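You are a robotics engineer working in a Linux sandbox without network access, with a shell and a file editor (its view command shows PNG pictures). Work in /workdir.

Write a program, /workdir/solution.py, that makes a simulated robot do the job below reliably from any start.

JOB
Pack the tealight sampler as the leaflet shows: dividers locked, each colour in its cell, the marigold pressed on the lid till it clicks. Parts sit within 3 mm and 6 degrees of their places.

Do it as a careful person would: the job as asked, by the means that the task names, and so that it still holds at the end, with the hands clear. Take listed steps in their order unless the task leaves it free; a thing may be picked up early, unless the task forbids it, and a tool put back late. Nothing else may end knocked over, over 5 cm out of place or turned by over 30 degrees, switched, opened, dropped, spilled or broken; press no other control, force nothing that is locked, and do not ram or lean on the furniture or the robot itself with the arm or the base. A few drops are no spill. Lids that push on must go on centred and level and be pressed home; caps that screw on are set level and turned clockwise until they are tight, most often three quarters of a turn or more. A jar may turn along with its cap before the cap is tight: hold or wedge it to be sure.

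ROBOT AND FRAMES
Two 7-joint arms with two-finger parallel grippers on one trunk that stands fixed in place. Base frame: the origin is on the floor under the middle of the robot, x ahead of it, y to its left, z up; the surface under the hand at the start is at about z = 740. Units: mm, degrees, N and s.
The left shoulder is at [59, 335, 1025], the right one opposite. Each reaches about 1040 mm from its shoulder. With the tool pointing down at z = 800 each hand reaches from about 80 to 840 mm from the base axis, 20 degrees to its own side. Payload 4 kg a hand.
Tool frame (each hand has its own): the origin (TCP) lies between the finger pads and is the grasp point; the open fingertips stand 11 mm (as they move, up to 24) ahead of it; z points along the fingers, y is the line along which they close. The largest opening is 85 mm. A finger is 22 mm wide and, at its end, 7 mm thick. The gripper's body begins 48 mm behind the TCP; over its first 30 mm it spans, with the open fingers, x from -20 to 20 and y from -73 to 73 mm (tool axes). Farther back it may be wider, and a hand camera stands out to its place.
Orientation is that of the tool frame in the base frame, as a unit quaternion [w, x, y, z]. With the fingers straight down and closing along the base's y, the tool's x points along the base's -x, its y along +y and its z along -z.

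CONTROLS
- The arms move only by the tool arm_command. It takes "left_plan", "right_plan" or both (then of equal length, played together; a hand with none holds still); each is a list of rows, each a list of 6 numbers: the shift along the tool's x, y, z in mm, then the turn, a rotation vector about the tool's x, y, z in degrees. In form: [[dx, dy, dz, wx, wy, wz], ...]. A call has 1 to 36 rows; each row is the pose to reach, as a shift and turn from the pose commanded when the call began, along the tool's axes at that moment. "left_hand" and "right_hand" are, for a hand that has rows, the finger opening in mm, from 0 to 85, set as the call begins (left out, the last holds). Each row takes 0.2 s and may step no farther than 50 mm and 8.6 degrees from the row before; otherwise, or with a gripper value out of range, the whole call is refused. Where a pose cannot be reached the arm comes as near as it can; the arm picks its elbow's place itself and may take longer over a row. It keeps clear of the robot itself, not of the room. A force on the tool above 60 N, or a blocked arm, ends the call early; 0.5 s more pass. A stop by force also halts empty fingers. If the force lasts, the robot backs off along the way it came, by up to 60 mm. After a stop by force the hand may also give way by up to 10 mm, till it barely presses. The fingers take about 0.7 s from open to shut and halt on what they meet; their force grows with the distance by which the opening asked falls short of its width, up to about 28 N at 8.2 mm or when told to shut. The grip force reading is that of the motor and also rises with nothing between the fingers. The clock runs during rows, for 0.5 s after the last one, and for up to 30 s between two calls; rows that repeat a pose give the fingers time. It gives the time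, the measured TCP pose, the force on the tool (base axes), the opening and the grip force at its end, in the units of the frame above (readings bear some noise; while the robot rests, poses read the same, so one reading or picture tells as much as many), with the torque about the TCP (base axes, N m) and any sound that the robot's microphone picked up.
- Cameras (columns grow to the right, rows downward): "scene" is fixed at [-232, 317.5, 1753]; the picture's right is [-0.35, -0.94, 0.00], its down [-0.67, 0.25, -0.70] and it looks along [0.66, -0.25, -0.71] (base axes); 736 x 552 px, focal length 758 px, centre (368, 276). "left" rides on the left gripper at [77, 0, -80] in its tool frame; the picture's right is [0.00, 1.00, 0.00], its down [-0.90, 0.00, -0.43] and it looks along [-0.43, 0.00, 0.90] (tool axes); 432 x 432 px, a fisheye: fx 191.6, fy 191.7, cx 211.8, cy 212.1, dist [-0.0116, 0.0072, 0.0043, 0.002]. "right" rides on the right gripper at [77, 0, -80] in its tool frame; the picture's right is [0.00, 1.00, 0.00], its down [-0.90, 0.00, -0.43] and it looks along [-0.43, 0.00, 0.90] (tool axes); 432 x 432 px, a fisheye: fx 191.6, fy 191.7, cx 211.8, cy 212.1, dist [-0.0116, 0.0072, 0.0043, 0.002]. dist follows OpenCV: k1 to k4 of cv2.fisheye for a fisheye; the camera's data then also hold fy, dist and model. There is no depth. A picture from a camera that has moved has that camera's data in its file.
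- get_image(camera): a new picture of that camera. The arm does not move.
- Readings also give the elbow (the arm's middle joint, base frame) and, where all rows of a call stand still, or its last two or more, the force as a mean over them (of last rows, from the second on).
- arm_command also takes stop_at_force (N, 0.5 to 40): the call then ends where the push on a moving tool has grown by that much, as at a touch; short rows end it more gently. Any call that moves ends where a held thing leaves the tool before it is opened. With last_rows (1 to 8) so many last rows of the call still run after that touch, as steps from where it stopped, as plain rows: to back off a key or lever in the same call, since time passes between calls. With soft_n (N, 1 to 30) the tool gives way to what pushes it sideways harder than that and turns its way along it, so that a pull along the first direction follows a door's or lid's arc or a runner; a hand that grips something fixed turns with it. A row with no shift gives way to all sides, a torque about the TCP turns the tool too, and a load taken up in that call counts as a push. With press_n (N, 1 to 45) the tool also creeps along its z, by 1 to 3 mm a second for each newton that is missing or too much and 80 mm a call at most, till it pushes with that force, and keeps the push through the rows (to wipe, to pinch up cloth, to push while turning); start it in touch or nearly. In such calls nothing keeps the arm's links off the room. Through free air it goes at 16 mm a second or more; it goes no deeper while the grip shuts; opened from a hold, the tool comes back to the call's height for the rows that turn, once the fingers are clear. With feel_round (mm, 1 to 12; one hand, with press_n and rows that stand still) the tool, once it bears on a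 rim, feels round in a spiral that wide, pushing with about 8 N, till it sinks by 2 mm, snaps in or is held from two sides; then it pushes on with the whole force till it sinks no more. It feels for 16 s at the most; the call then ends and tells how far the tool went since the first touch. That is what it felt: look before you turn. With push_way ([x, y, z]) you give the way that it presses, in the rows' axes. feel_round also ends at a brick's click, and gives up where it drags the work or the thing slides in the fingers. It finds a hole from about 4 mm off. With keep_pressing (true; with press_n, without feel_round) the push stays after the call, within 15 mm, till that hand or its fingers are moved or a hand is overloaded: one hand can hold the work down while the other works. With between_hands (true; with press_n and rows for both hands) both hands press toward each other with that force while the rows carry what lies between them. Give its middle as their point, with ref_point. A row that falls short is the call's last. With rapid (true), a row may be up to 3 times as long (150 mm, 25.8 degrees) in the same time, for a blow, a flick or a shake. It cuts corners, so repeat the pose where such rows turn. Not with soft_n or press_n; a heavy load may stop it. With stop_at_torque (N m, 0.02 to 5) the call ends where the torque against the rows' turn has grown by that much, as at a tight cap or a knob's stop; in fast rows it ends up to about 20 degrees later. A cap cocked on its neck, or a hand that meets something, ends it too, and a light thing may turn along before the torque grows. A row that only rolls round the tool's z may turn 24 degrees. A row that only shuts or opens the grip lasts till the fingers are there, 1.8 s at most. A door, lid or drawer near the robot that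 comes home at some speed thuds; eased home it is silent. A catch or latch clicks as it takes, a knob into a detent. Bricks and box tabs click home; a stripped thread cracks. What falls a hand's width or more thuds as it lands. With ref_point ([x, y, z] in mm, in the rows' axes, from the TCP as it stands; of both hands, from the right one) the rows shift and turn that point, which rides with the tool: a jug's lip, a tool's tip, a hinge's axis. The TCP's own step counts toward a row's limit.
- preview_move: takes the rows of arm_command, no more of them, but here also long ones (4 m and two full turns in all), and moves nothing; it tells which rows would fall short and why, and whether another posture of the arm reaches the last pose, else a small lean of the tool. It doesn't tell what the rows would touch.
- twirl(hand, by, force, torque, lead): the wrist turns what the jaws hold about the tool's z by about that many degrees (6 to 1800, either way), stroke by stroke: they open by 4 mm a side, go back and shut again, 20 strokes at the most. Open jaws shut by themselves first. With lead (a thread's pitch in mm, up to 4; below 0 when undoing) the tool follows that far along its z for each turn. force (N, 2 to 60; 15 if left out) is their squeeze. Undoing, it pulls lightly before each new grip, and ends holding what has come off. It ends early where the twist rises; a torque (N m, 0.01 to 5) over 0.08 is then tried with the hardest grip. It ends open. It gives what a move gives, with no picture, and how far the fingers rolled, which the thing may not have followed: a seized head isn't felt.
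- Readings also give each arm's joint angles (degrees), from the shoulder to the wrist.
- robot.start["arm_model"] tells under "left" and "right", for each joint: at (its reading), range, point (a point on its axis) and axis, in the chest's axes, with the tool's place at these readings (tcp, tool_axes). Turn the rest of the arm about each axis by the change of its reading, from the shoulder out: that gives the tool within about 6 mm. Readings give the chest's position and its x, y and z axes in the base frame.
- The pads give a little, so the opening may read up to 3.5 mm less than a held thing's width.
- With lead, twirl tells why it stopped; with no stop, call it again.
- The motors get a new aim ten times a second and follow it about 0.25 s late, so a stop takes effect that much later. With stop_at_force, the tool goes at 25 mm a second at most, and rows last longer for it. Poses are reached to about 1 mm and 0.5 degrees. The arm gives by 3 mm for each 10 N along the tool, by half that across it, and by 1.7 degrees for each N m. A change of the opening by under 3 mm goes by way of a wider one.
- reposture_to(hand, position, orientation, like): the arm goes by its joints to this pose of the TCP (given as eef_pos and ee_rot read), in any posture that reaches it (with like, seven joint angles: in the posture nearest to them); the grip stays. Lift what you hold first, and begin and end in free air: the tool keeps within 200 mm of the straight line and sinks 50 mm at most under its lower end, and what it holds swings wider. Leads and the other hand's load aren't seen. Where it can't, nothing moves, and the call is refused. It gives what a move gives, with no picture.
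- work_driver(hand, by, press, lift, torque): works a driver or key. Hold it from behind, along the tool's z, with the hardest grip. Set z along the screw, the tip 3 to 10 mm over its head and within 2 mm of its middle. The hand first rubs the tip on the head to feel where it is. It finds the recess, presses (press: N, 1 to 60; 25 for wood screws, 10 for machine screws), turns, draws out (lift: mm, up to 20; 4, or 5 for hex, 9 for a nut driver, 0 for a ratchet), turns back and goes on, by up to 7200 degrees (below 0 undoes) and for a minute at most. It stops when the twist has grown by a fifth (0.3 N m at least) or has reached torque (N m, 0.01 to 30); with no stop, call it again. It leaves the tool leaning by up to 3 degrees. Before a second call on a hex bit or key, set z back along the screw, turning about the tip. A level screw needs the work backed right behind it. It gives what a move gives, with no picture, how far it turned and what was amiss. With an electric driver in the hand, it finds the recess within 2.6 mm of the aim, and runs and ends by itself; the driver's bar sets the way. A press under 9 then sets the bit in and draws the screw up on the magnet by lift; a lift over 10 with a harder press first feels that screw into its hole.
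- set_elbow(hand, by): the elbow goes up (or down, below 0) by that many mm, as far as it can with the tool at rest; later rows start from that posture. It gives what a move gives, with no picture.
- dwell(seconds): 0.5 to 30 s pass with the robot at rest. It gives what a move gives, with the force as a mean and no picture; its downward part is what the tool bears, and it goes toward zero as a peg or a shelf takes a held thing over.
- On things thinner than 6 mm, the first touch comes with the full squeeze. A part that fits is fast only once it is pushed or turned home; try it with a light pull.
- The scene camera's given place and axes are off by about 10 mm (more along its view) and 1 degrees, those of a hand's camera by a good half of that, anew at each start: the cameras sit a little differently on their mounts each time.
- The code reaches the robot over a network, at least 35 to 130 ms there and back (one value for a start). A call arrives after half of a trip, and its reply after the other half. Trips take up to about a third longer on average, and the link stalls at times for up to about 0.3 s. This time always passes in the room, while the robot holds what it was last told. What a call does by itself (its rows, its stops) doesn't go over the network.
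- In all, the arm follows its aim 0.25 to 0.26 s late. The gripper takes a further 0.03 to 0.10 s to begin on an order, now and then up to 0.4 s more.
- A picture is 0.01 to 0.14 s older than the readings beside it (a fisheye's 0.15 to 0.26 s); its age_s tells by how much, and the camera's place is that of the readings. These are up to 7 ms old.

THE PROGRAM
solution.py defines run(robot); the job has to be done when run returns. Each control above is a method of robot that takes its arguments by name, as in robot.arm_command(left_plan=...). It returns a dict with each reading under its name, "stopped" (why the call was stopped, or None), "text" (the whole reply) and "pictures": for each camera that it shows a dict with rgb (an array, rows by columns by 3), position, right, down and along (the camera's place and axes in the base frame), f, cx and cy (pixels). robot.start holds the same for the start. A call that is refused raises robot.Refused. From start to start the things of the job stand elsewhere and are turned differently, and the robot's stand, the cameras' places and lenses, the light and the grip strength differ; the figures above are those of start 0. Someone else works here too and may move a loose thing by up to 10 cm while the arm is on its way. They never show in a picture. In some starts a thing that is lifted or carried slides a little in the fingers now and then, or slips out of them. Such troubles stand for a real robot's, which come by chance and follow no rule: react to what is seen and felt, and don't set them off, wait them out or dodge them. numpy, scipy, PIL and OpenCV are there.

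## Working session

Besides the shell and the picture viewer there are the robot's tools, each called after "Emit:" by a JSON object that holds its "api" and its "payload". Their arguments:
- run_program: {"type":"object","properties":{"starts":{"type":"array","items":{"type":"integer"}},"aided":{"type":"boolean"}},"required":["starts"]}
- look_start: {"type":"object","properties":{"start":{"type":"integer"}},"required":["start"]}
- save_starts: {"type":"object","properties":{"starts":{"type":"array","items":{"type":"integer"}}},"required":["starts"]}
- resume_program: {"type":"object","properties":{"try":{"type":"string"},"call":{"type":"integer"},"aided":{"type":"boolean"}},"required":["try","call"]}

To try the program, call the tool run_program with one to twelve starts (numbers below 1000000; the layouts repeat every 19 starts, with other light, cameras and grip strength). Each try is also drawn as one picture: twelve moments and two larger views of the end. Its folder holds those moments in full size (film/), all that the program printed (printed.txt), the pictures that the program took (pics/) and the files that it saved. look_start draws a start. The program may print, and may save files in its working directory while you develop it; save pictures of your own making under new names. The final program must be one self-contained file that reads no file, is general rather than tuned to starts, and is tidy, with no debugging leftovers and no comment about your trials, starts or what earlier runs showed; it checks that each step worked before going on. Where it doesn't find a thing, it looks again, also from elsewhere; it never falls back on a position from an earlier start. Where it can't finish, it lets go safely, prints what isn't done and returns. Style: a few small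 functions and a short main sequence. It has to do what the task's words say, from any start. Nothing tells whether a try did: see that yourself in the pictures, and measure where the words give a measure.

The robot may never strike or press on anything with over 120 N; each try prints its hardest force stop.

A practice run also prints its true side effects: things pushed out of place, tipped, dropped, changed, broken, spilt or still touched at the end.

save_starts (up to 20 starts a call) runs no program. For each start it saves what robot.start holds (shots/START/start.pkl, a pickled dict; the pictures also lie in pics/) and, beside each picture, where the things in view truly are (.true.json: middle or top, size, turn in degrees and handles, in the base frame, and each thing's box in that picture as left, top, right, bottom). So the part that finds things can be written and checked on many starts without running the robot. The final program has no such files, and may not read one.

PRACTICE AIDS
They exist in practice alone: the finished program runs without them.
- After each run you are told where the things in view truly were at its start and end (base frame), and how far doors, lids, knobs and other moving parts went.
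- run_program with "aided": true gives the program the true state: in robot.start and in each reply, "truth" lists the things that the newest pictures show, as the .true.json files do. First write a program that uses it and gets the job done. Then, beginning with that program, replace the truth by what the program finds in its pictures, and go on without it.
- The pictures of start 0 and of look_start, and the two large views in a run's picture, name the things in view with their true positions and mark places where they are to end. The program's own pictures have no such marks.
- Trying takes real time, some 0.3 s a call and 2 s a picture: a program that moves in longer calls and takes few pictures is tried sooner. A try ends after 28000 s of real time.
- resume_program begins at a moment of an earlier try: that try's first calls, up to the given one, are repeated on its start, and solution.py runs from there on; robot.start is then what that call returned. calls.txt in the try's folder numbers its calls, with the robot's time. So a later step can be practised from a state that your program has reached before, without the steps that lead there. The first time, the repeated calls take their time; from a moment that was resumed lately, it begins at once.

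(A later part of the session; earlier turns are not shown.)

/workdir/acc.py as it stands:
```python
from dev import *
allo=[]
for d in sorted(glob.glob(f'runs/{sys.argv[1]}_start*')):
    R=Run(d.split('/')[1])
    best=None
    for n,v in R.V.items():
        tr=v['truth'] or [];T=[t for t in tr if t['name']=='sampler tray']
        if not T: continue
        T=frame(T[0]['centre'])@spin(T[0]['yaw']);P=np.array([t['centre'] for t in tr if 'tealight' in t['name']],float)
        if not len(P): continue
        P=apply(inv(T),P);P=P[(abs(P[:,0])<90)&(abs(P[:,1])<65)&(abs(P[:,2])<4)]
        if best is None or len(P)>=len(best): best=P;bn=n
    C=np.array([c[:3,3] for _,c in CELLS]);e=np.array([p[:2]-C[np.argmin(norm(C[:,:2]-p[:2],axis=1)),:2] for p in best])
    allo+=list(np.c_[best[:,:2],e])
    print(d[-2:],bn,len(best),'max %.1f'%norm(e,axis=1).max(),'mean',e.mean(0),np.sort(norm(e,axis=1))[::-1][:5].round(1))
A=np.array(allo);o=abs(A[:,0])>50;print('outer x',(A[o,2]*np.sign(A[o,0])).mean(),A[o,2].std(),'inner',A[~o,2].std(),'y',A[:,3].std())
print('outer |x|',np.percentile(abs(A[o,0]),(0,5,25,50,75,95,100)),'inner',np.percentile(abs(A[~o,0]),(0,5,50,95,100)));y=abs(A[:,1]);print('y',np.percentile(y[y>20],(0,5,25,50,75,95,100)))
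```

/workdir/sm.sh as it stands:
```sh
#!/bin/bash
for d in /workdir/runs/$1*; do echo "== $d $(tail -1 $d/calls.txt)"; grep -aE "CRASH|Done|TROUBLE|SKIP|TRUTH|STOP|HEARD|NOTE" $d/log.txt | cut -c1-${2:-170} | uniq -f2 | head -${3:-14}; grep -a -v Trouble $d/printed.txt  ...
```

Emit:
{"api": "run_program", "payload": {"starts": [87,88,89,90,91,92,93,94,95,96,97,98], "aided": true}}

```text
start 87: the program ran to its end; ended at 862 s after 448 calls; force stops 0; side effects: none; picture: runs/040_start87/film.png
truly, at the start (base frame, mm): sampler tray middle [733.0, -53.0, 758.0], turned -27.0 degrees; long divider middle [590.0, -188.0, 760.0], turned -45.0 degrees; long divider middle [618.0, -160.0, 760.0], turned -45.0 degrees; short divider middle [737.0, -286.0, 760.0], turned 45.0 degrees; short divider middle [767.0, -315.0, 760.0], turned 45.0 degrees; short divider middle [796.0, -345.0, 760.0], turned 45.0 degrees; rose tealight middle [475.0, 16.0, 756.0], turned 16.0 degrees; lavender tealight middle [398.0, 183.0, 754.0], turned 117.0 degrees; mint tealight middle [559.0, 153.0, 756.0], turned -37.0 degrees; rose tealight middle [668.0, 128.0, 756.0], turned 143.0 degrees; lavender tealight middle [605.0, 64.0, 756.0], turned 88.0 degrees; mint tealight middle [549.0, -238.0, 754.0], turned 107.0 degrees; mint tealight middle [393.0, 65.0, 756.0], turned 143.0 degrees; lavender tealight middle [601.0, -288.0, 754.0], turned 106.0 degrees; rose tealight middle [626.0, 213.0, 753.0], turned -106.0 degrees; mint tealight middle [421.0, -91.0, 756.0], turned 167.0 degrees
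truly, at the end (base frame, mm): sampler tray middle [740.0, -55.0, 758.0], turned -28.0 degrees; long divider middle [751.0, -36.0, 759.0], turned -28.0 degrees; long divider middle [730.0, -76.0, 759.0], turned -28.0 degrees; short divider middle [740.0, -56.0, 759.0], turned 62.0 degrees; short divider middle [780.0, -77.0, 759.0], turned 62.0 degrees; short divider middle [700.0, -35.0, 759.0], turned 62.0 degrees; rose tealight middle [660.0, -63.0, 759.0], turned 16.0 degrees; lavender tealight middle [741.0, -6.0, 759.0], turned 39.0 degrees; mint tealight middle [760.0, -64.0, 759.0], turned -33.0 degrees; rose tealight middle [778.0, -126.0, 759.0], turned 129.0 degrees; lavender tealight middle [740.0, -106.0, 759.0], turned 91.0 degrees; mint tealight middle [699.0, -85.0, 759.0], turned 178.0 degrees; mint tealight middle [781.0, -26.0, 759.0], turned 171.0 degrees; lavender tealight middle [798.0, -87.0, 759.0], turned -152.0 degrees; rose tealight middle [821.0, -46.0, 759.0], turned -124.0 degrees; mint tealight middle [721.0, -46.0, 759.0], turned -157.0 degrees

start 88: the program ran to its end; ended at 872 s after 458 calls; force stops 0; side effects: none; picture: runs/040_start88/film.png
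truly, at the start (base frame, mm): sampler tray middle [514.0, -357.0, 758.0], turned 3.0 degrees; long divider middle [334.0, -400.0, 760.0], turned -90.0 degrees; long divider middle [374.0, -400.0, 760.0], turned -90.0 degrees; short divider middle [369.0, -573.0, 760.0], turned 0.0 degrees; short divider middle [369.0, -615.0, 760.0], turned 0.0 degrees; short divider middle [369.0, -657.0, 760.0], turned 0.0 degrees; rose tealight middle [637.0, -141.0, 754.0], turned -92.0 degrees; lavender tealight middle [399.0, -1.0, 754.0], turned 134.0 degrees; mint tealight middle [536.0, -200.0, 756.0], turned 8.0 degrees; rose tealight middle [482.0, -33.0, 756.0], turned 105.0 degrees; lavender tealight middle [431.0, -245.0, 756.0], turned 174.0 degrees; mint tealight middle [601.0, -501.0, 756.0], turned -10.0 degrees; mint tealight middle [369.0, -70.0, 756.0], turned 161.0 degrees; lavender tealight middle [285.0, -377.0, 756.0], turned 167.0 degrees; rose tealight middle [284.0, -209.0, 756.0], turned -8.0 degrees; mint tealight middle [344.0, -172.0, 756.0], turned -90.0 degrees
truly, at the end (base frame, mm): sampler tray middle [514.0, -355.0, 758.0], turned 4.0 degrees; long divider middle [516.0, -378.0, 759.0], turned 4.0 degrees; long divider middle [513.0, -333.0, 759.0], turned -176.0 degrees; short divider middle [515.0, -356.0, 759.0], turned -87.0 degrees; short divider middle [470.0, -358.0, 759.0], turned -87.0 degrees; short divider middle [560.0, -353.0, 759.0], turned -87.0 degrees; rose tealight middle [581.0, -306.0, 759.0], turned -68.0 degrees; lavender tealight middle [582.0, -351.0, 759.0], turned 118.0 degrees; mint tealight middle [533.0, -308.0, 759.0], turned 15.0 degrees; rose tealight middle [450.0, -405.0, 759.0], turned 104.0 degrees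; lavender tealight middle [489.0, -312.0, 759.0], turned 172.0 degrees; mint tealight middle [493.0, -356.0, 759.0], turned -8.0 degrees; mint tealight middle [495.0, -402.0, 759.0], turned 166.0 degrees; lavender tealight middle [447.0, -359.0, 759.0], turned 169.0 degrees; rose tealight middle [443.0, -313.0, 759.0], turned -2.0 degrees; mint tealight middle [537.0, -354.0, 759.0], turned -86.0 degrees

start 89: the program ran to its end; ended at 795 s after 416 calls; force stops 0; side effects: none; picture: runs/040_start89/film.png
truly, at the start (base frame, mm): sampler tray middle [479.0, -499.0, 758.0], turned 4.0 degrees; long divider middle [280.0, -450.0, 760.0], turned -90.0 degrees; long divider middle [320.0, -450.0, 760.0], turned -90.0 degrees; short divider middle [314.0, -623.0, 760.0], turned 0.0 degrees; short divider middle [314.0, -665.0, 760.0], turned 0.0 degrees; short divider middle [313.0, -707.0, 760.0], turned 0.0 degrees; rose tealight middle [379.0, -100.0, 756.0], turned -169.0 degrees; lavender tealight middle [513.0, -379.0, 756.0], turned 168.0 degrees; mint tealight middle [446.0, -63.0, 756.0], turned 90.0 degrees; rose tealight middle [428.0, -168.0, 756.0], turned 171.0 degrees; lavender tealight middle [506.0, -219.0, 756.0], turned -147.0 degrees; mint tealight middle [223.0, -148.0, 755.0], turned -148.0 degrees; mint tealight middle [529.0, -71.0, 756.0], turned -17.0 degrees; lavender tealight middle [380.0, -339.0, 756.0], turned 68.0 degrees; rose tealight middle [271.0, -84.0, 756.0], turned 27.0 degrees; mint tealight middle [304.0, -578.0, 756.0], turned 163.0 degrees
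truly, at the end (base frame, mm): sampler tray middle [473.0, -501.0, 758.0], turned 5.0 degrees; long divider middle [476.0, -524.0, 759.0], turned 5.0 degrees; long divider middle [472.0, -479.0, 759.0], turned 5.0 degrees; short divider middle [473.0, -502.0, 759.0], turned -85.0 degrees; short divider middle [429.0, -505.0, 759.0], turned -85.0 degrees; short divider middle [519.0, -498.0, 759.0], turned -85.0 degrees; rose tealight middle [411.0, -552.0, 759.0], turned -169.0 degrees; lavender tealight middle [447.0, -459.0, 759.0], turned 169.0 degrees; mint tealight middle [456.0, -548.0, 759.0], turned 84.0 degrees; rose tealight middle [537.0, -452.0, 759.0], turned 166.0 degrees; lavender tealight middle [542.0, -495.0, 759.0], turned -146.0 degrees; mint tealight middle [451.0, -503.0, 759.0], turned -157.0 degrees; mint tealight middle [495.0, -501.0, 759.0], turned -11.0 degrees; lavender tealight middle [407.0, -507.0, 759.0], turned 64.0 degrees; rose tealight middle [546.0, -540.0, 759.0], turned 31.0 degrees; mint tealight middle [491.0, -455.0, 759.0], turned 157.0 degrees

start 90: the program ran to its end; ended at 744 s after 399 calls; force stops 0; side effects: none; picture: runs/040_start90/film.png
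truly, at the start (base frame, mm): sampler tray middle [466.0, -478.0, 758.0], turned 66.0 degrees; long divider middle [284.0, -450.0, 760.0], turned -90.0 degrees; long divider middle [324.0, -450.0, 760.0], turned -90.0 degrees; short divider middle [319.0, -623.0, 760.0], turned 0.0 degrees; short divider middle [319.0, -665.0, 760.0], turned 0.0 degrees; short divider middle [319.0, -707.0, 760.0], turned 0.0 degrees; rose tealight middle [530.0, -220.0, 756.0], turned -79.0 degrees; lavender tealight middle [591.0, -120.0, 753.0], turned 11.0 degrees; mint tealight middle [590.0, -192.0, 753.0], turned -81.0 degrees; rose tealight middle [529.0, -165.0, 756.0], turned 178.0 degrees; lavender tealight middle [354.0, -191.0, 756.0], turned 142.0 degrees; mint tealight middle [430.0, -238.0, 756.0], turned -75.0 degrees; mint tealight middle [287.0, -83.0, 756.0], turned -177.0 degrees; lavender tealight middle [224.0, -533.0, 755.0], turned -18.0 degrees; rose tealight middle [230.0, -294.0, 756.0], turned -128.0 degrees; mint tealight middle [462.0, -94.0, 756.0], turned -43.0 degrees
truly, at the end (base frame, mm): sampler tray middle [463.0, -481.0, 758.0], turned 67.0 degrees; long divider middle [484.0, -490.0, 759.0], turned -114.0 degrees; long divider middle [443.0, -472.0, 759.0], turned -113.0 degrees; short divider middle [464.0, -481.0, 759.0], turned -24.0 degrees; short divider middle [446.0, -522.0, 759.0], turned -23.0 degrees; short divider middle [482.0, -439.0, 759.0], turned -23.0 degrees; rose tealight middle [450.0, -401.0, 759.0], turned -88.0 degrees; lavender tealight middle [489.0, -420.0, 759.0], turned 11.0 degrees; mint tealight middle [454.0, -501.0, 759.0], turned -136.0 degrees; rose tealight middle [476.0, -562.0, 759.0], turned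 173.0 degrees; lavender tealight middle [435.0, -543.0, 759.0], turned 140.0 degrees; mint tealight middle [431.0, -443.0, 759.0], turned -80.0 degrees; mint tealight middle [495.0, -518.0, 759.0], turned -174.0 degrees; lavender tealight middle [412.0, -483.0, 759.0], turned -25.0 degrees; rose tealight middle [398.0, -526.0, 759.0], turned -132.0 degrees; mint tealight middle [473.0, -460.0, 759.0], turned -47.0 degrees

start 91: the program ran to its end; ended at 758 s after 386 calls; force stops 0; side effects: none; picture: runs/040_start91/film.png
truly, at the start (base frame, mm): sampler tray middle [509.0, -433.0, 758.0], turned 7.0 degrees; long divider middle [334.0, -450.0, 760.0], turned -90.0 degrees; long divider middle [374.0, -450.0, 760.0], turned -90.0 degrees; short divider middle [369.0, -623.0, 760.0], turned 0.0 degrees; short divider middle [369.0, -665.0, 760.0], turned 0.0 degrees; short divider middle [369.0, -707.0, 760.0], turned 0.0 degrees; rose tealight middle [638.0, -174.0, 754.0], turned 75.0 degrees; lavender tealight middle [322.0, -53.0, 754.0], turned 77.0 degrees; mint tealight middle [551.0, -143.0, 756.0], turned 67.0 degrees; rose tealight middle [477.0, -54.0, 755.0], turned 167.0 degrees; lavender tealight middle [409.0, -150.0, 756.0], turned -119.0 degrees; mint tealight middle [570.0, -69.0, 756.0], turned 101.0 degrees; mint tealight middle [343.0, -220.0, 756.0], turned -153.0 degrees; lavender tealight middle [388.0, -89.0, 756.0], turned -166.0 degrees; rose tealight middle [272.0, -144.0, 754.0], turned -169.0 degrees; mint tealight middle [295.0, -283.0, 756.0], turned -2.0 degrees
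truly, at the end (base frame, mm): sampler tray middle [503.0, -432.0, 758.0], turned 6.0 degrees; long divider middle [506.0, -454.0, 759.0], turned 6.0 degrees; long divider middle [501.0, -409.0, 759.0], turned -174.0 degrees; short divider middle [503.0, -432.0, 759.0], turned -84.0 degrees; short divider middle [459.0, -436.0, 759.0], turned -84.0 degrees; short divider middle [548.0, -427.0, 759.0], turned -84.0 degrees; rose tealight middle [566.0, -379.0, 759.0], turned 75.0 degrees; lavender tealight middle [530.0, -474.0, 759.0], turned 37.0 degrees; mint tealight middle [521.0, -385.0, 759.0], turned 66.0 degrees; rose tealight middle [576.0, -470.0, 759.0], turned 130.0 degrees; lavender tealight middle [436.0, -438.0, 759.0], turned -121.0 degrees; mint tealight middle [487.0, -477.0, 759.0], turned 96.0 degrees; mint tealight middle [525.0, -430.0, 759.0], turned -162.0 degrees; lavender tealight middle [572.0, -426.0, 759.0], turned -170.0 degrees; rose tealight middle [442.0, -482.0, 759.0], turned -167.0 degrees; mint tealight middle [482.0, -435.0, 759.0], turned -2.0 degrees

start 92: the program ran to its end; ended at 941 s after 470 calls; force stops 0; side effects: none; picture: runs/040_start92/film.png
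truly, at the start (base frame, mm): sampler tray middle [733.0, -42.0, 758.0], turned 138.0 degrees; long divider middle [590.0, -188.0, 760.0], turned -45.0 degrees; long divider middle [618.0, -160.0, 760.0], turned -45.0 degrees; short divider middle [737.0, -286.0, 760.0], turned 45.0 degrees; short divider middle [767.0, -315.0, 760.0], turned 45.0 degrees; short divider middle [796.0, -345.0, 760.0], turned 45.0 degrees; rose tealight middle [414.0, 175.0, 756.0], turned -28.0 degrees; lavender tealight middle [600.0, -69.0, 756.0], turned 104.0 degrees; mint tealight middle [570.0, 295.0, 748.0], turned -123.0 degrees; rose tealight middle [653.0, 105.0, 756.0], turned -13.0 degrees; lavender tealight middle [465.0, 235.0, 756.0], turned 49.0 degrees; mint tealight middle [485.0, 154.0, 756.0], turned -138.0 degrees; mint tealight middle [523.0, -216.0, 753.0], turned 48.0 degrees; lavender tealight middle [613.0, 47.0, 756.0], turned -58.0 degrees; rose tealight middle [532.0, 92.0, 756.0], turned 98.0 degrees; mint tealight middle [584.0, 124.0, 756.0], turned -48.0 degrees
truly, at the end (base frame, mm): sampler tray middle [736.0, -43.0, 758.0], turned 138.0 degrees; long divider middle [751.0, -25.0, 759.0], turned -42.0 degrees; long divider middle [720.0, -59.0, 759.0], turned -42.0 degrees; short divider middle [736.0, -42.0, 759.0], turned 48.0 degrees; short divider middle [769.0, -73.0, 759.0], turned 48.0 degrees; short divider middle [702.0, -12.0, 759.0], turned 48.0 degrees; rose tealight middle [715.0, 36.0, 759.0], turned -22.0 degrees; lavender tealight middle [721.0, -91.0, 759.0], turned 100.0 degrees; mint tealight middle [783.0, -25.0, 759.0], turned -130.0 degrees; rose tealight middle [755.0, -120.0, 759.0], turned -14.0 degrees; lavender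 tealight middle [686.0, 3.0, 759.0], turned 50.0 degrees; mint tealight middle [720.0, -26.0, 759.0], turned -140.0 degrees; mint tealight middle [750.0, -57.0, 759.0], turned 160.0 degrees; lavender tealight middle [787.0, -89.0, 759.0], turned -62.0 degrees; rose tealight middle [656.0, -30.0, 759.0], turned 96.0 degrees; mint tealight middle [687.0, -60.0, 759.0], turned -51.0 degrees

start 93: the program ran to its end; ended at 847 s after 448 calls; force stops 0; side effects: none; picture: runs/040_start93/film.png
truly, at the start (base frame, mm): sampler tray middle [743.0, -71.0, 758.0], turned 125.0 degrees; long divider middle [590.0, -188.0, 760.0], turned -45.0 degrees; long divider middle [618.0, -160.0, 760.0], turned -45.0 degrees; short divider middle [737.0, -286.0, 760.0], turned 45.0 degrees; short divider middle [767.0, -315.0, 760.0], turned 45.0 degrees; short divider middle [796.0, -345.0, 760.0], turned 45.0 degrees; rose tealight middle [582.0, 77.0, 756.0], turned -105.0 degrees; lavender tealight middle [506.0, 135.0, 756.0], turned 71.0 degrees; mint tealight middle [484.0, 255.0, 756.0], turned -107.0 degrees; rose tealight middle [314.0, 33.0, 756.0], turned -139.0 degrees; lavender tealight middle [662.0, 120.0, 756.0], turned 117.0 degrees; mint tealight middle [544.0, -26.0, 756.0], turned -84.0 degrees; mint tealight middle [425.0, -108.0, 755.0], turned 164.0 degrees; lavender tealight middle [512.0, -197.0, 755.0], turned 69.0 degrees; rose tealight middle [457.0, -17.0, 756.0], turned 91.0 degrees; mint tealight middle [404.0, 165.0, 756.0], turned -110.0 degrees
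truly, at the end (base frame, mm): sampler tray middle [716.0, -96.0, 758.0], turned 136.0 degrees; long divider middle [731.0, -79.0, 759.0], turned -44.0 degrees; long divider middle [700.0, -112.0, 759.0], turned -44.0 degrees; short divider middle [716.0, -96.0, 759.0], turned 46.0 degrees; short divider middle [748.0, -127.0, 759.0], turned 46.0 degrees; short divider middle [683.0, -64.0, 759.0], turned 46.0 degrees; rose tealight middle [734.0, -175.0, 759.0], turned -108.0 degrees; lavender tealight middle [666.0, -49.0, 759.0], turned 73.0 degrees; mint tealight middle [764.0, -79.0, 759.0], turned -105.0 degrees; rose tealight middle [697.0, -17.0, 759.0], turned -116.0 degrees; lavender tealight middle [765.0, -143.0, 759.0], turned 115.0 degrees; mint tealight middle [669.0, -113.0, 759.0], turned -81.0 degrees; mint tealight middle [732.0, -112.0, 759.0], turned -109.0 degrees; lavender tealight middle [701.0, -144.0, 759.0], turned 130.0 degrees; rose tealight middle [634.0, -82.0, 759.0], turned 90.0 degrees; mint tealight middle [700.0, -80.0, 759.0], turned -109.0 degrees

start 94: the program ran to its end; ended at 659 s after 365 calls; force stops 0; side effects: none; picture: runs/040_start94/film.png
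truly, at the start (base frame, mm): sampler tray middle [490.0, -477.0, 758.0], turned 97.0 degrees; long divider middle [334.0, -450.0, 760.0], turned -90.0 degrees; long divider middle [374.0, -450.0, 760.0], turned -90.0 degrees; short divider middle [369.0, -623.0, 760.0], turned 0.0 degrees; short divider middle [369.0, -665.0, 760.0], turned 0.0 degrees; short divider middle [369.0, -707.0, 760.0], turned 0.0 degrees; rose tealight middle [583.0, -253.0, 756.0], turned 72.0 degrees; lavender tealight middle [626.0, -85.0, 756.0], turned -91.0 degrees; mint tealight middle [580.0, -152.0, 756.0], turned 94.0 degrees; rose tealight middle [480.0, -312.0, 756.0], turned 79.0 degrees; lavender tealight middle [644.0, -157.0, 753.0], turned 125.0 degrees; mint tealight middle [271.0, -284.0, 754.0], turned 67.0 degrees; mint tealight middle [494.0, -241.0, 756.0], turned -100.0 degrees; lavender tealight middle [275.0, -155.0, 756.0], turned 140.0 degrees; rose tealight middle [346.0, -172.0, 756.0], turned 125.0 degrees; mint tealight middle [513.0, -182.0, 756.0], turned -178.0 degrees
truly, at the end (base frame, mm): sampler tray middle [489.0, -481.0, 758.0], turned 98.0 degrees; long divider middle [511.0, -477.0, 759.0], turned -82.0 degrees; long divider middle [467.0, -484.0, 759.0], turned -82.0 degrees; short divider middle [489.0, -481.0, 759.0], turned 8.0 degrees; short divider middle [495.0, -525.0, 759.0], turned 8.0 degrees; short divider middle [483.0, -436.0, 759.0], turned 9.0 degrees; rose tealight middle [435.0, -421.0, 759.0], turned 72.0 degrees; lavender tealight middle [532.0, -452.0, 759.0], turned -89.0 degrees; mint tealight middle [538.0, -497.0, 759.0], turned 93.0 degrees; rose tealight middle [456.0, -554.0, 759.0], turned 90.0 degrees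; lavender tealight middle [501.0, -548.0, 759.0], turned 140.0 degrees; mint tealight middle [492.0, -502.0, 759.0], turned 65.0 degrees; mint tealight middle [442.0, -465.0, 759.0], turned -100.0 degrees; lavender tealight middle [479.0, -415.0, 759.0], turned 112.0 degrees; rose tealight middle [544.0, -541.0, 759.0], turned 116.0 degrees; mint tealight middle [486.0, -459.0, 759.0], turned -179.0 degrees

start 95: the program ran to its end; ended at 752 s after 389 calls; force stops 0; side effects: none; picture: runs/040_start95/film.png
truly, at the start (base frame, mm): sampler tray middle [710.0, -68.0, 758.0], turned -45.0 degrees; long divider middle [590.0, -188.0, 760.0], turned -45.0 degrees; long divider middle [618.0, -160.0, 760.0], turned -45.0 degrees; short divider middle [737.0, -286.0, 760.0], turned 45.0 degrees; short divider middle [767.0, -315.0, 760.0], turned 45.0 degrees; short divider middle [796.0, -345.0, 760.0], turned 45.0 degrees; rose tealight middle [410.0, -4.0, 756.0], turned -66.0 degrees; lavender tealight middle [535.0, -48.0, 756.0], turned -146.0 degrees; mint tealight middle [467.0, 140.0, 756.0], turned 38.0 degrees; rose tealight middle [563.0, 48.0, 756.0], turned 8.0 degrees; lavender tealight middle [315.0, -2.0, 754.0], turned -95.0 degrees; mint tealight middle [411.0, -102.0, 754.0], turned -122.0 degrees; mint tealight middle [551.0, 156.0, 756.0], turned -67.0 degrees; lavender tealight middle [608.0, 224.0, 754.0], turned 94.0 degrees; rose tealight middle [528.0, 278.0, 756.0], turned 44.0 degrees; mint tealight middle [659.0, 113.0, 756.0], turned 149.0 degrees
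truly, at the end (base frame, mm): sampler tray middle [714.0, -71.0, 758.0], turned -45.0 degrees; long divider middle [730.0, -55.0, 759.0], turned -46.0 degrees; long divider middle [698.0, -86.0, 759.0], turned -46.0 degrees; short divider middle [714.0, -70.0, 759.0], turned 44.0 degrees; short divider middle [746.0, -103.0, 759.0], turned 44.0 degrees; short divider middle [683.0, -38.0, 759.0], turned 44.0 degrees; rose tealight middle [635.0, -54.0, 759.0], turned -60.0 degrees; lavender tealight middle [698.0, -117.0, 759.0], turned -145.0 degrees; mint tealight middle [762.0, -54.0, 759.0], turned 40.0 degrees; rose tealight middle [732.0, -151.0, 759.0], turned 9.0 degrees; lavender tealight middle [730.0, -25.0, 759.0], turned 145.0 degrees; mint tealight middle [698.0, -56.0, 759.0], turned -44.0 degrees; mint tealight middle [731.0, -87.0, 759.0], turned -61.0 degrees; lavender tealight middle [762.0, -119.0, 759.0], turned 104.0 degrees; rose tealight middle [795.0, -87.0, 759.0], turned 3.0 degrees; mint tealight middle [667.0, -84.0, 759.0], turned 160.0 degrees

start 96: the program ran to its end; ended at 780 s after 413 calls; force stops 0; side effects: none; picture: runs/040_start96/film.png
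truly, at the start (base frame, mm): sampler tray middle [484.0, -515.0, 758.0], turned 78.0 degrees; long divider middle [284.0, -450.0, 760.0], turned -90.0 degrees; long divider middle [324.0, -450.0, 760.0], turned -90.0 degrees; short divider middle [319.0, -623.0, 760.0], turned 0.0 degrees; short divider middle [319.0, -665.0, 760.0], turned 0.0 degrees; short divider middle [319.0, -707.0, 760.0], turned 0.0 degrees; rose tealight middle [221.0, -421.0, 754.0], turned -142.0 degrees; lavender tealight middle [518.0, -287.0, 756.0], turned -94.0 degrees; mint tealight middle [585.0, -182.0, 755.0], turned -119.0 degrees; rose tealight middle [223.0, -85.0, 755.0], turned 26.0 degrees; lavender tealight middle [346.0, -77.0, 756.0], turned 60.0 degrees; mint tealight middle [585.0, -107.0, 755.0], turned -120.0 degrees; mint tealight middle [299.0, -162.0, 756.0], turned 147.0 degrees; lavender tealight middle [465.0, -64.0, 756.0], turned -21.0 degrees; rose tealight middle [379.0, -306.0, 756.0], turned 1.0 degrees; mint tealight middle [244.0, -579.0, 756.0], turned 154.0 degrees
truly, at the end (base frame, mm): sampler tray middle [485.0, -518.0, 758.0], turned 77.0 degrees; long divider middle [507.0, -522.0, 759.0], turned -103.0 degrees; long divider middle [463.0, -512.0, 759.0], turned -103.0 degrees; short divider middle [485.0, -517.0, 759.0], turned -13.0 degrees; short divider middle [475.0, -561.0, 759.0], turned -13.0 degrees; short divider middle [495.0, -473.0, 759.0], turned -13.0 degrees; rose tealight middle [426.0, -575.0, 759.0], turned -136.0 degrees; lavender tealight middle [436.0, -530.0, 759.0], turned -104.0 degrees; mint tealight middle [482.0, -539.0, 759.0], turned -129.0 degrees; rose tealight middle [544.0, -462.0, 759.0], turned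 18.0 degrees; lavender tealight middle [535.0, -505.0, 759.0], turned 58.0 degrees; mint tealight middle [525.0, -549.0, 759.0], turned -125.0 degrees; mint tealight middle [490.0, -496.0, 759.0], turned 138.0 degrees; lavender tealight middle [502.0, -452.0, 759.0], turned -24.0 degrees; rose tealight middle [456.0, -441.0, 759.0], turned -2.0 degrees; mint tealight middle [446.0, -486.0, 759.0], turned 153.0 degrees

start 97: the program ran to its end; ended at 1036 s after 505 calls; force stops 0; side effects: none; picture: runs/040_start97/film.png
truly, at the start (base frame, mm): sampler tray middle [454.0, -450.0, 758.0], turned -90.0 degrees; long divider middle [284.0, -450.0, 760.0], turned -90.0 degrees; long divider middle [324.0, -450.0, 760.0], turned -90.0 degrees; short divider middle [319.0, -623.0, 760.0], turned 0.0 degrees; short divider middle [319.0, -665.0, 760.0], turned 0.0 degrees; short divider middle [319.0, -707.0, 760.0], turned 0.0 degrees; rose tealight middle [577.0, -196.0, 756.0], turned 118.0 degrees; lavender tealight middle [488.0, -261.0, 756.0], turned 69.0 degrees; mint tealight middle [441.0, -166.0, 756.0], turned 102.0 degrees; rose tealight middle [217.0, -344.0, 753.0], turned -141.0 degrees; lavender tealight middle [518.0, -87.0, 756.0], turned -70.0 degrees; mint tealight middle [293.0, -94.0, 756.0], turned 86.0 degrees; mint tealight middle [225.0, -142.0, 756.0], turned -23.0 degrees; lavender tealight middle [325.0, -296.0, 756.0], turned 97.0 degrees; rose tealight middle [326.0, -233.0, 756.0], turned 24.0 degrees; mint tealight middle [232.0, -416.0, 756.0], turned 123.0 degrees
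truly, at the end (base frame, mm): sampler tray middle [453.0, -456.0, 758.0], turned -90.0 degrees; long divider middle [475.0, -457.0, 759.0], turned -91.0 degrees; long divider middle [430.0, -456.0, 759.0], turned -90.0 degrees; short divider middle [452.0, -456.0, 759.0], turned -1.0 degrees; short divider middle [452.0, -501.0, 759.0], turned 0.0 degrees; short divider middle [453.0, -411.0, 759.0], turned -1.0 degrees; rose tealight middle [498.0, -524.0, 759.0], turned 119.0 degrees; lavender tealight middle [452.0, -526.0, 759.0], turned 57.0 degrees; mint tealight middle [453.0, -478.0, 759.0], turned 104.0 degrees; rose tealight middle [407.0, -522.0, 759.0], turned -147.0 degrees; lavender tealight middle [499.0, -434.0, 759.0], turned -72.0 degrees; mint tealight middle [498.0, -479.0, 759.0], turned 85.0 degrees; mint tealight middle [454.0, -435.0, 759.0], turned -24.0 degrees; lavender tealight middle [407.0, -479.0, 759.0], turned 102.0 degrees; rose tealight middle [409.0, -387.0, 759.0], turned 19.0 degrees; mint tealight middle [408.0, -433.0, 759.0], turned 127.0 degrees

start 98: the program ran to its end; ended at 779 s after 418 calls; force stops 0; side effects: none; picture: runs/040_start98/film.png
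truly, at the start (base frame, mm): sampler tray middle [493.0, -414.0, 758.0], turned 6.0 degrees; long divider middle [334.0, -450.0, 760.0], turned -90.0 degrees; long divider middle [374.0, -450.0, 760.0], turned -90.0 degrees; short divider middle [369.0, -623.0, 760.0], turned 0.0 degrees; short divider middle [369.0, -665.0, 760.0], turned 0.0 degrees; short divider middle [369.0, -707.0, 760.0], turned 0.0 degrees; rose tealight middle [274.0, -370.0, 755.0], turned 12.0 degrees; lavender tealight middle [528.0, -160.0, 756.0], turned -173.0 degrees; mint tealight middle [527.0, -76.0, 756.0], turned 44.0 degrees; rose tealight middle [365.0, -287.0, 756.0], turned 120.0 degrees; lavender tealight middle [646.0, -168.0, 753.0], turned -163.0 degrees; mint tealight middle [485.0, -286.0, 756.0], turned 100.0 degrees; mint tealight middle [586.0, -181.0, 756.0], turned -9.0 degrees; lavender tealight middle [274.0, -210.0, 755.0], turned -101.0 degrees; rose tealight middle [606.0, -281.0, 756.0], turned -164.0 degrees; mint tealight middle [285.0, -146.0, 756.0], turned 157.0 degrees
truly, at the end (base frame, mm): sampler tray middle [491.0, -411.0, 758.0], turned 7.0 degrees; long divider middle [495.0, -433.0, 759.0], turned 7.0 degrees; long divider middle [488.0, -389.0, 759.0], turned -173.0 degrees; short divider middle [491.0, -411.0, 759.0], turned -82.0 degrees; short divider middle [447.0, -417.0, 759.0], turned -82.0 degrees; short divider middle [536.0, -406.0, 759.0], turned -81.0 degrees; rose tealight middle [431.0, -465.0, 759.0], turned 8.0 degrees; lavender tealight middle [464.0, -370.0, 759.0], turned -179.0 degrees; mint tealight middle [514.0, -409.0, 759.0], turned 46.0 degrees; rose tealight middle [419.0, -375.0, 759.0], turned 111.0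 degrees; lavender tealight middle [559.0, -402.0, 759.0], turned -161.0 degrees; mint tealight middle [508.0, -363.0, 759.0], turned 96.0 degrees; mint tealight middle [469.0, -413.0, 759.0], turned -9.0 degrees; lavender tealight middle [425.0, -420.0, 759.0], turned -104.0 degrees; rose tealight middle [553.0, -358.0, 759.0], turned -165.0 degrees; mint tealight middle [475.0, -459.0, 759.0], turned 160.0 degrees
```

```bash
cd /workdir; ./sm.sh 040 150 14; python3 acc.py 040
```

```text
== /workdir/runs/040_start87 448 861.7 s get_image
 376  706 TROUBLE the fingers met something on their way to the lid [ 20  83   4  18  39  61 -74]
 441  850    HEARD snap 
 448  862 PRINT Done.
 448  862 NOTE cpu 74 {'t_arm': 1125, 't_rep': 8, 't_get': 184, 't_set': 38, 't_dwe': 27}
== /workdir/runs/040_start88 458 872.5 s get_image
 372  703 TROUBLE the marigold did not click [ 0 47 -2 85  0 53 -9]
 414  793 TROUBLE the marigold did not click [ 4 44  4 91 -4 45 -6]
 450  860    HEARD snap 
 458  872 PRINT Done.
 458  872 NOTE cpu 69 {'t_arm': 1322, 't_rep': 6, 't_get': 197, 't_set': 41, 't_dwe': 5}
== /workdir/runs/040_start89 416 795.1 s get_image
 280  539 NOTE tumbled mint tealight [ 222. -147.  755.] tilt 17 way 168 vs true [-0.3  0.8 -0.1] yaw 0.0 tilt 24
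 309  591    STOP stopped in row 12 (right hand): the held thing left the tool; the commanded pose is now the measured one
 309  591 TROUBLE the mint tealight left the fingers [  6  40  12  94 -11  48 -12]
 409  783    HEARD snap 
 416  795 PRINT Done.
 416  795 NOTE cpu 64 {'t_arm': 1060, 't_rep': 9, 't_get': 186, 't_set': 37}
== /workdir/runs/040_start90 399 744.3 s get_image
 391  732    HEARD snap 
 399  744 PRINT Done.
 399  744 NOTE cpu 50 {'t_arm': 989, 't_rep': 9, 't_get': 169, 't_set': 16, 't_dwe': 29}
== /workdir/runs/040_start91 386 757.6 s get_image
 377  733    HEARD snap 
 386  758 PRINT Done.
 386  758 NOTE cpu 52 {'t_arm': 1073, 't_rep': 6, 't_get': 162, 't_set': 25, 't_dwe': 18}
== /workdir/runs/040_start92 470 941.1 s get_image
  70  168    STOP stopped in row 3 (right hand): the held thing left the tool; the commanded pose is now the measured one
  70  168 TROUBLE the short divider left the fingers [ -5  58 -16  56   7  60  40]
  95  228 NOTE found fallen short divider [ 743. -289.  759. -135.    1.] vs true [-0.1  0.  -0.3] yaw 0.0 tilt 90
 397  783    STOP stopped in row 2 (right hand): the held thing left the tool; the commanded pose is now the measured one
 397  783 TROUBLE the lid left the fingers [ 22  84  18  20  37  52 -80]
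 462  928    HEARD snap 
 470  941 PRINT Done.
 470  941 NOTE cpu 106 {'t_arm': 1176, 't_rep': 44, 't_get': 203, 't_set': 44, 't_dwe': 19}
== /workdir/runs/040_start93 448 846.8 s get_image
 307  572 NOTE tumbled mint tealight [ 424. -110.  755.] tilt 28 way -133 vs true [-1.4 -1.5  0.3] yaw 0.0 tilt 24
 309  578 TROUBLE the mint tealight is not where it was [ 20  35 -13 116  13  28   4]
 441  836    HEARD snap 
 448  847 PRINT Done.
 448  847 NOTE cpu 72 {'t_arm': 1155, 't_rep': 6, 't_get': 195, 't_set': 30, 't_dwe': 3}
== /workdir/runs/040_start94 365 659.1 s get_image
 358  648    HEARD snap 
 365  659 PRINT Done.
 365  659 NOTE cpu 49 {'t_arm': 950, 't_rep': 6, 't_get': 158, 't_set': 19}
== /workdir/runs/040_start95 389 752.2 s get_image
 382  740    HEARD snap 
 389  752 PRINT Done.
 389  752 NOTE cpu 56 {'t_arm': 1020, 't_rep': 6, 't_get': 170, 't_set': 28, 't_dwe': 1}
== /workdir/runs/040_start96 413 779.8 s get_image
 276  512 TROUBLE the mint tealight is not where it was [  8  61 -14  58   8  78 -19]
 326  605 TROUBLE the mint tealight is not where it was [ 20  63   1  50  -7  82 -17]
 354  663 NOTE tumbled mint tealight [ 585. -107.  752.] tilt 28 way 13 vs true [-1.3 -0.  -2.5] yaw 0.0 tilt 22
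 406  769    HEARD snap 
 413  780 PRINT Done.
 413  780 NOTE cpu 80 {'t_arm': 1033, 't_rep': 6, 't_get': 194, 't_set': 43}
== /workdir/runs/040_start97 505 1035.7 s get_image
  35   95 TROUBLE the long divider left the fingers [-22  28  16 130 -30  32 -27]
  63  161 NOTE found long divider [ 325. -450.  768.   90.    0.] vs true [ 0.5  0.1 -0.1] yaw -0.1 tilt 0
 124  304    STOP stopped in row 3 (right hand): the held thing left the tool; the commanded pose is now the measured one
 124  304 TROUBLE the short divider left the fingers [-58  33  -8 108   6  39  46]
 153  372 NOTE found short divider [ 319. -664.  768.   -0.    0.] vs true [-0.3  0.7  0.1] yaw -0.3 tilt 0
 176  428 TROUBLE the short divider left the fingers [-59  38  -5 103   5  39  51]
 206  498 NOTE found short divider [ 320. -707.  768.   -0.    0.] vs true [-0.5 -0.6 -0. ] yaw -0.3 tilt 0
 444  906    STOP stopped in row 8 (right hand): the held thing left the tool; the commanded pose is now the measured one
 444  906 TROUBLE the lid left the fingers [-34  51  12  65 -10  66 -48]
 498 1024    HEARD snap 
 505 1036 PRINT Done.
 505 1036 NOTE cpu 180 {'t_arm': 1302, 't_rep': 6, 't_get': 228, 't_set': 64, 't_dwe': 31}
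== /workdir/runs/040_start98 418 778.7 s get_image
 325  595    STOP stopped in row 16 (right hand): the held thing left the tool; the commanded pose is now the measured one
 325  595 TROUBLE the mint tealight left the fingers [-20  38 -14  99  16  54  15]
 344  635 TROUBLE the mint tealight is not where it was [ 13  35  12 114 -13  38  -2]
 411  767    HEARD snap 
 418  779 PRINT Done.
 418  779 NOTE cpu 73 {'t_arm': 1075, 't_rep': 8, 't_get': 190, 't_set': 29, 't_dwe': 5}
87 448 10 max 2.0 mean [ 0.07 -0.12] [2.  1.8 1.6 1.4 1.3]
88 458 10 max 2.4 mean [0.66 0.01] [2.4 1.9 1.6 1.1 0.8]
89 416 10 max 2.0 mean [ 0.71 -0.66] [2.  1.8 1.8 1.7 1.5]
90 399 10 max 3.0 mean [ 0.15 -0.07] [3.  2.  1.9 1.7 1.5]
91 386 10 max 2.7 mean [0.8  0.32] [2.7 2.7 1.8 1.5 1.3]
92 470 10 max 2.9 mean [ 0.94 -0.15] [2.9 2.6 2.4 2.1 1.7]
93 448 10 max 2.0 mean [0.14 0.25] [2.  1.5 1.1 0.7 0.6]
94 365 10 max 2.6 mean [-0.02 -0.87] [2.6 2.2 1.6 1.5 1.4]
95 389 10 max 3.0 mean [0.12 0.68] [3.  1.7 1.7 1.7 1.2]
96 413 10 max 2.3 mean [ 0.35 -0.46] [2.3 1.7 1.6 1.6 0.9]
97 505 10 max 2.2 mean [0.1 0. ] [2.2 2.2 1.8 1.4 1.1]
98 418 10 max 2.3 mean [ 0.75 -0.32] [2.3 1.7 1.2 1.  1. ]
outer x -0.16463663537355647 1.0224961771472232 inner 0.8247831136048296 y 0.998366144323344
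outer |x| [65.64 66.1  67.04 67.97 68.59 69.36 70.25] inner [19.77 21.   22.16 23.83 25.04]
y [42.25 43.19 44.18 44.97 45.61 46.29 46.89]
```

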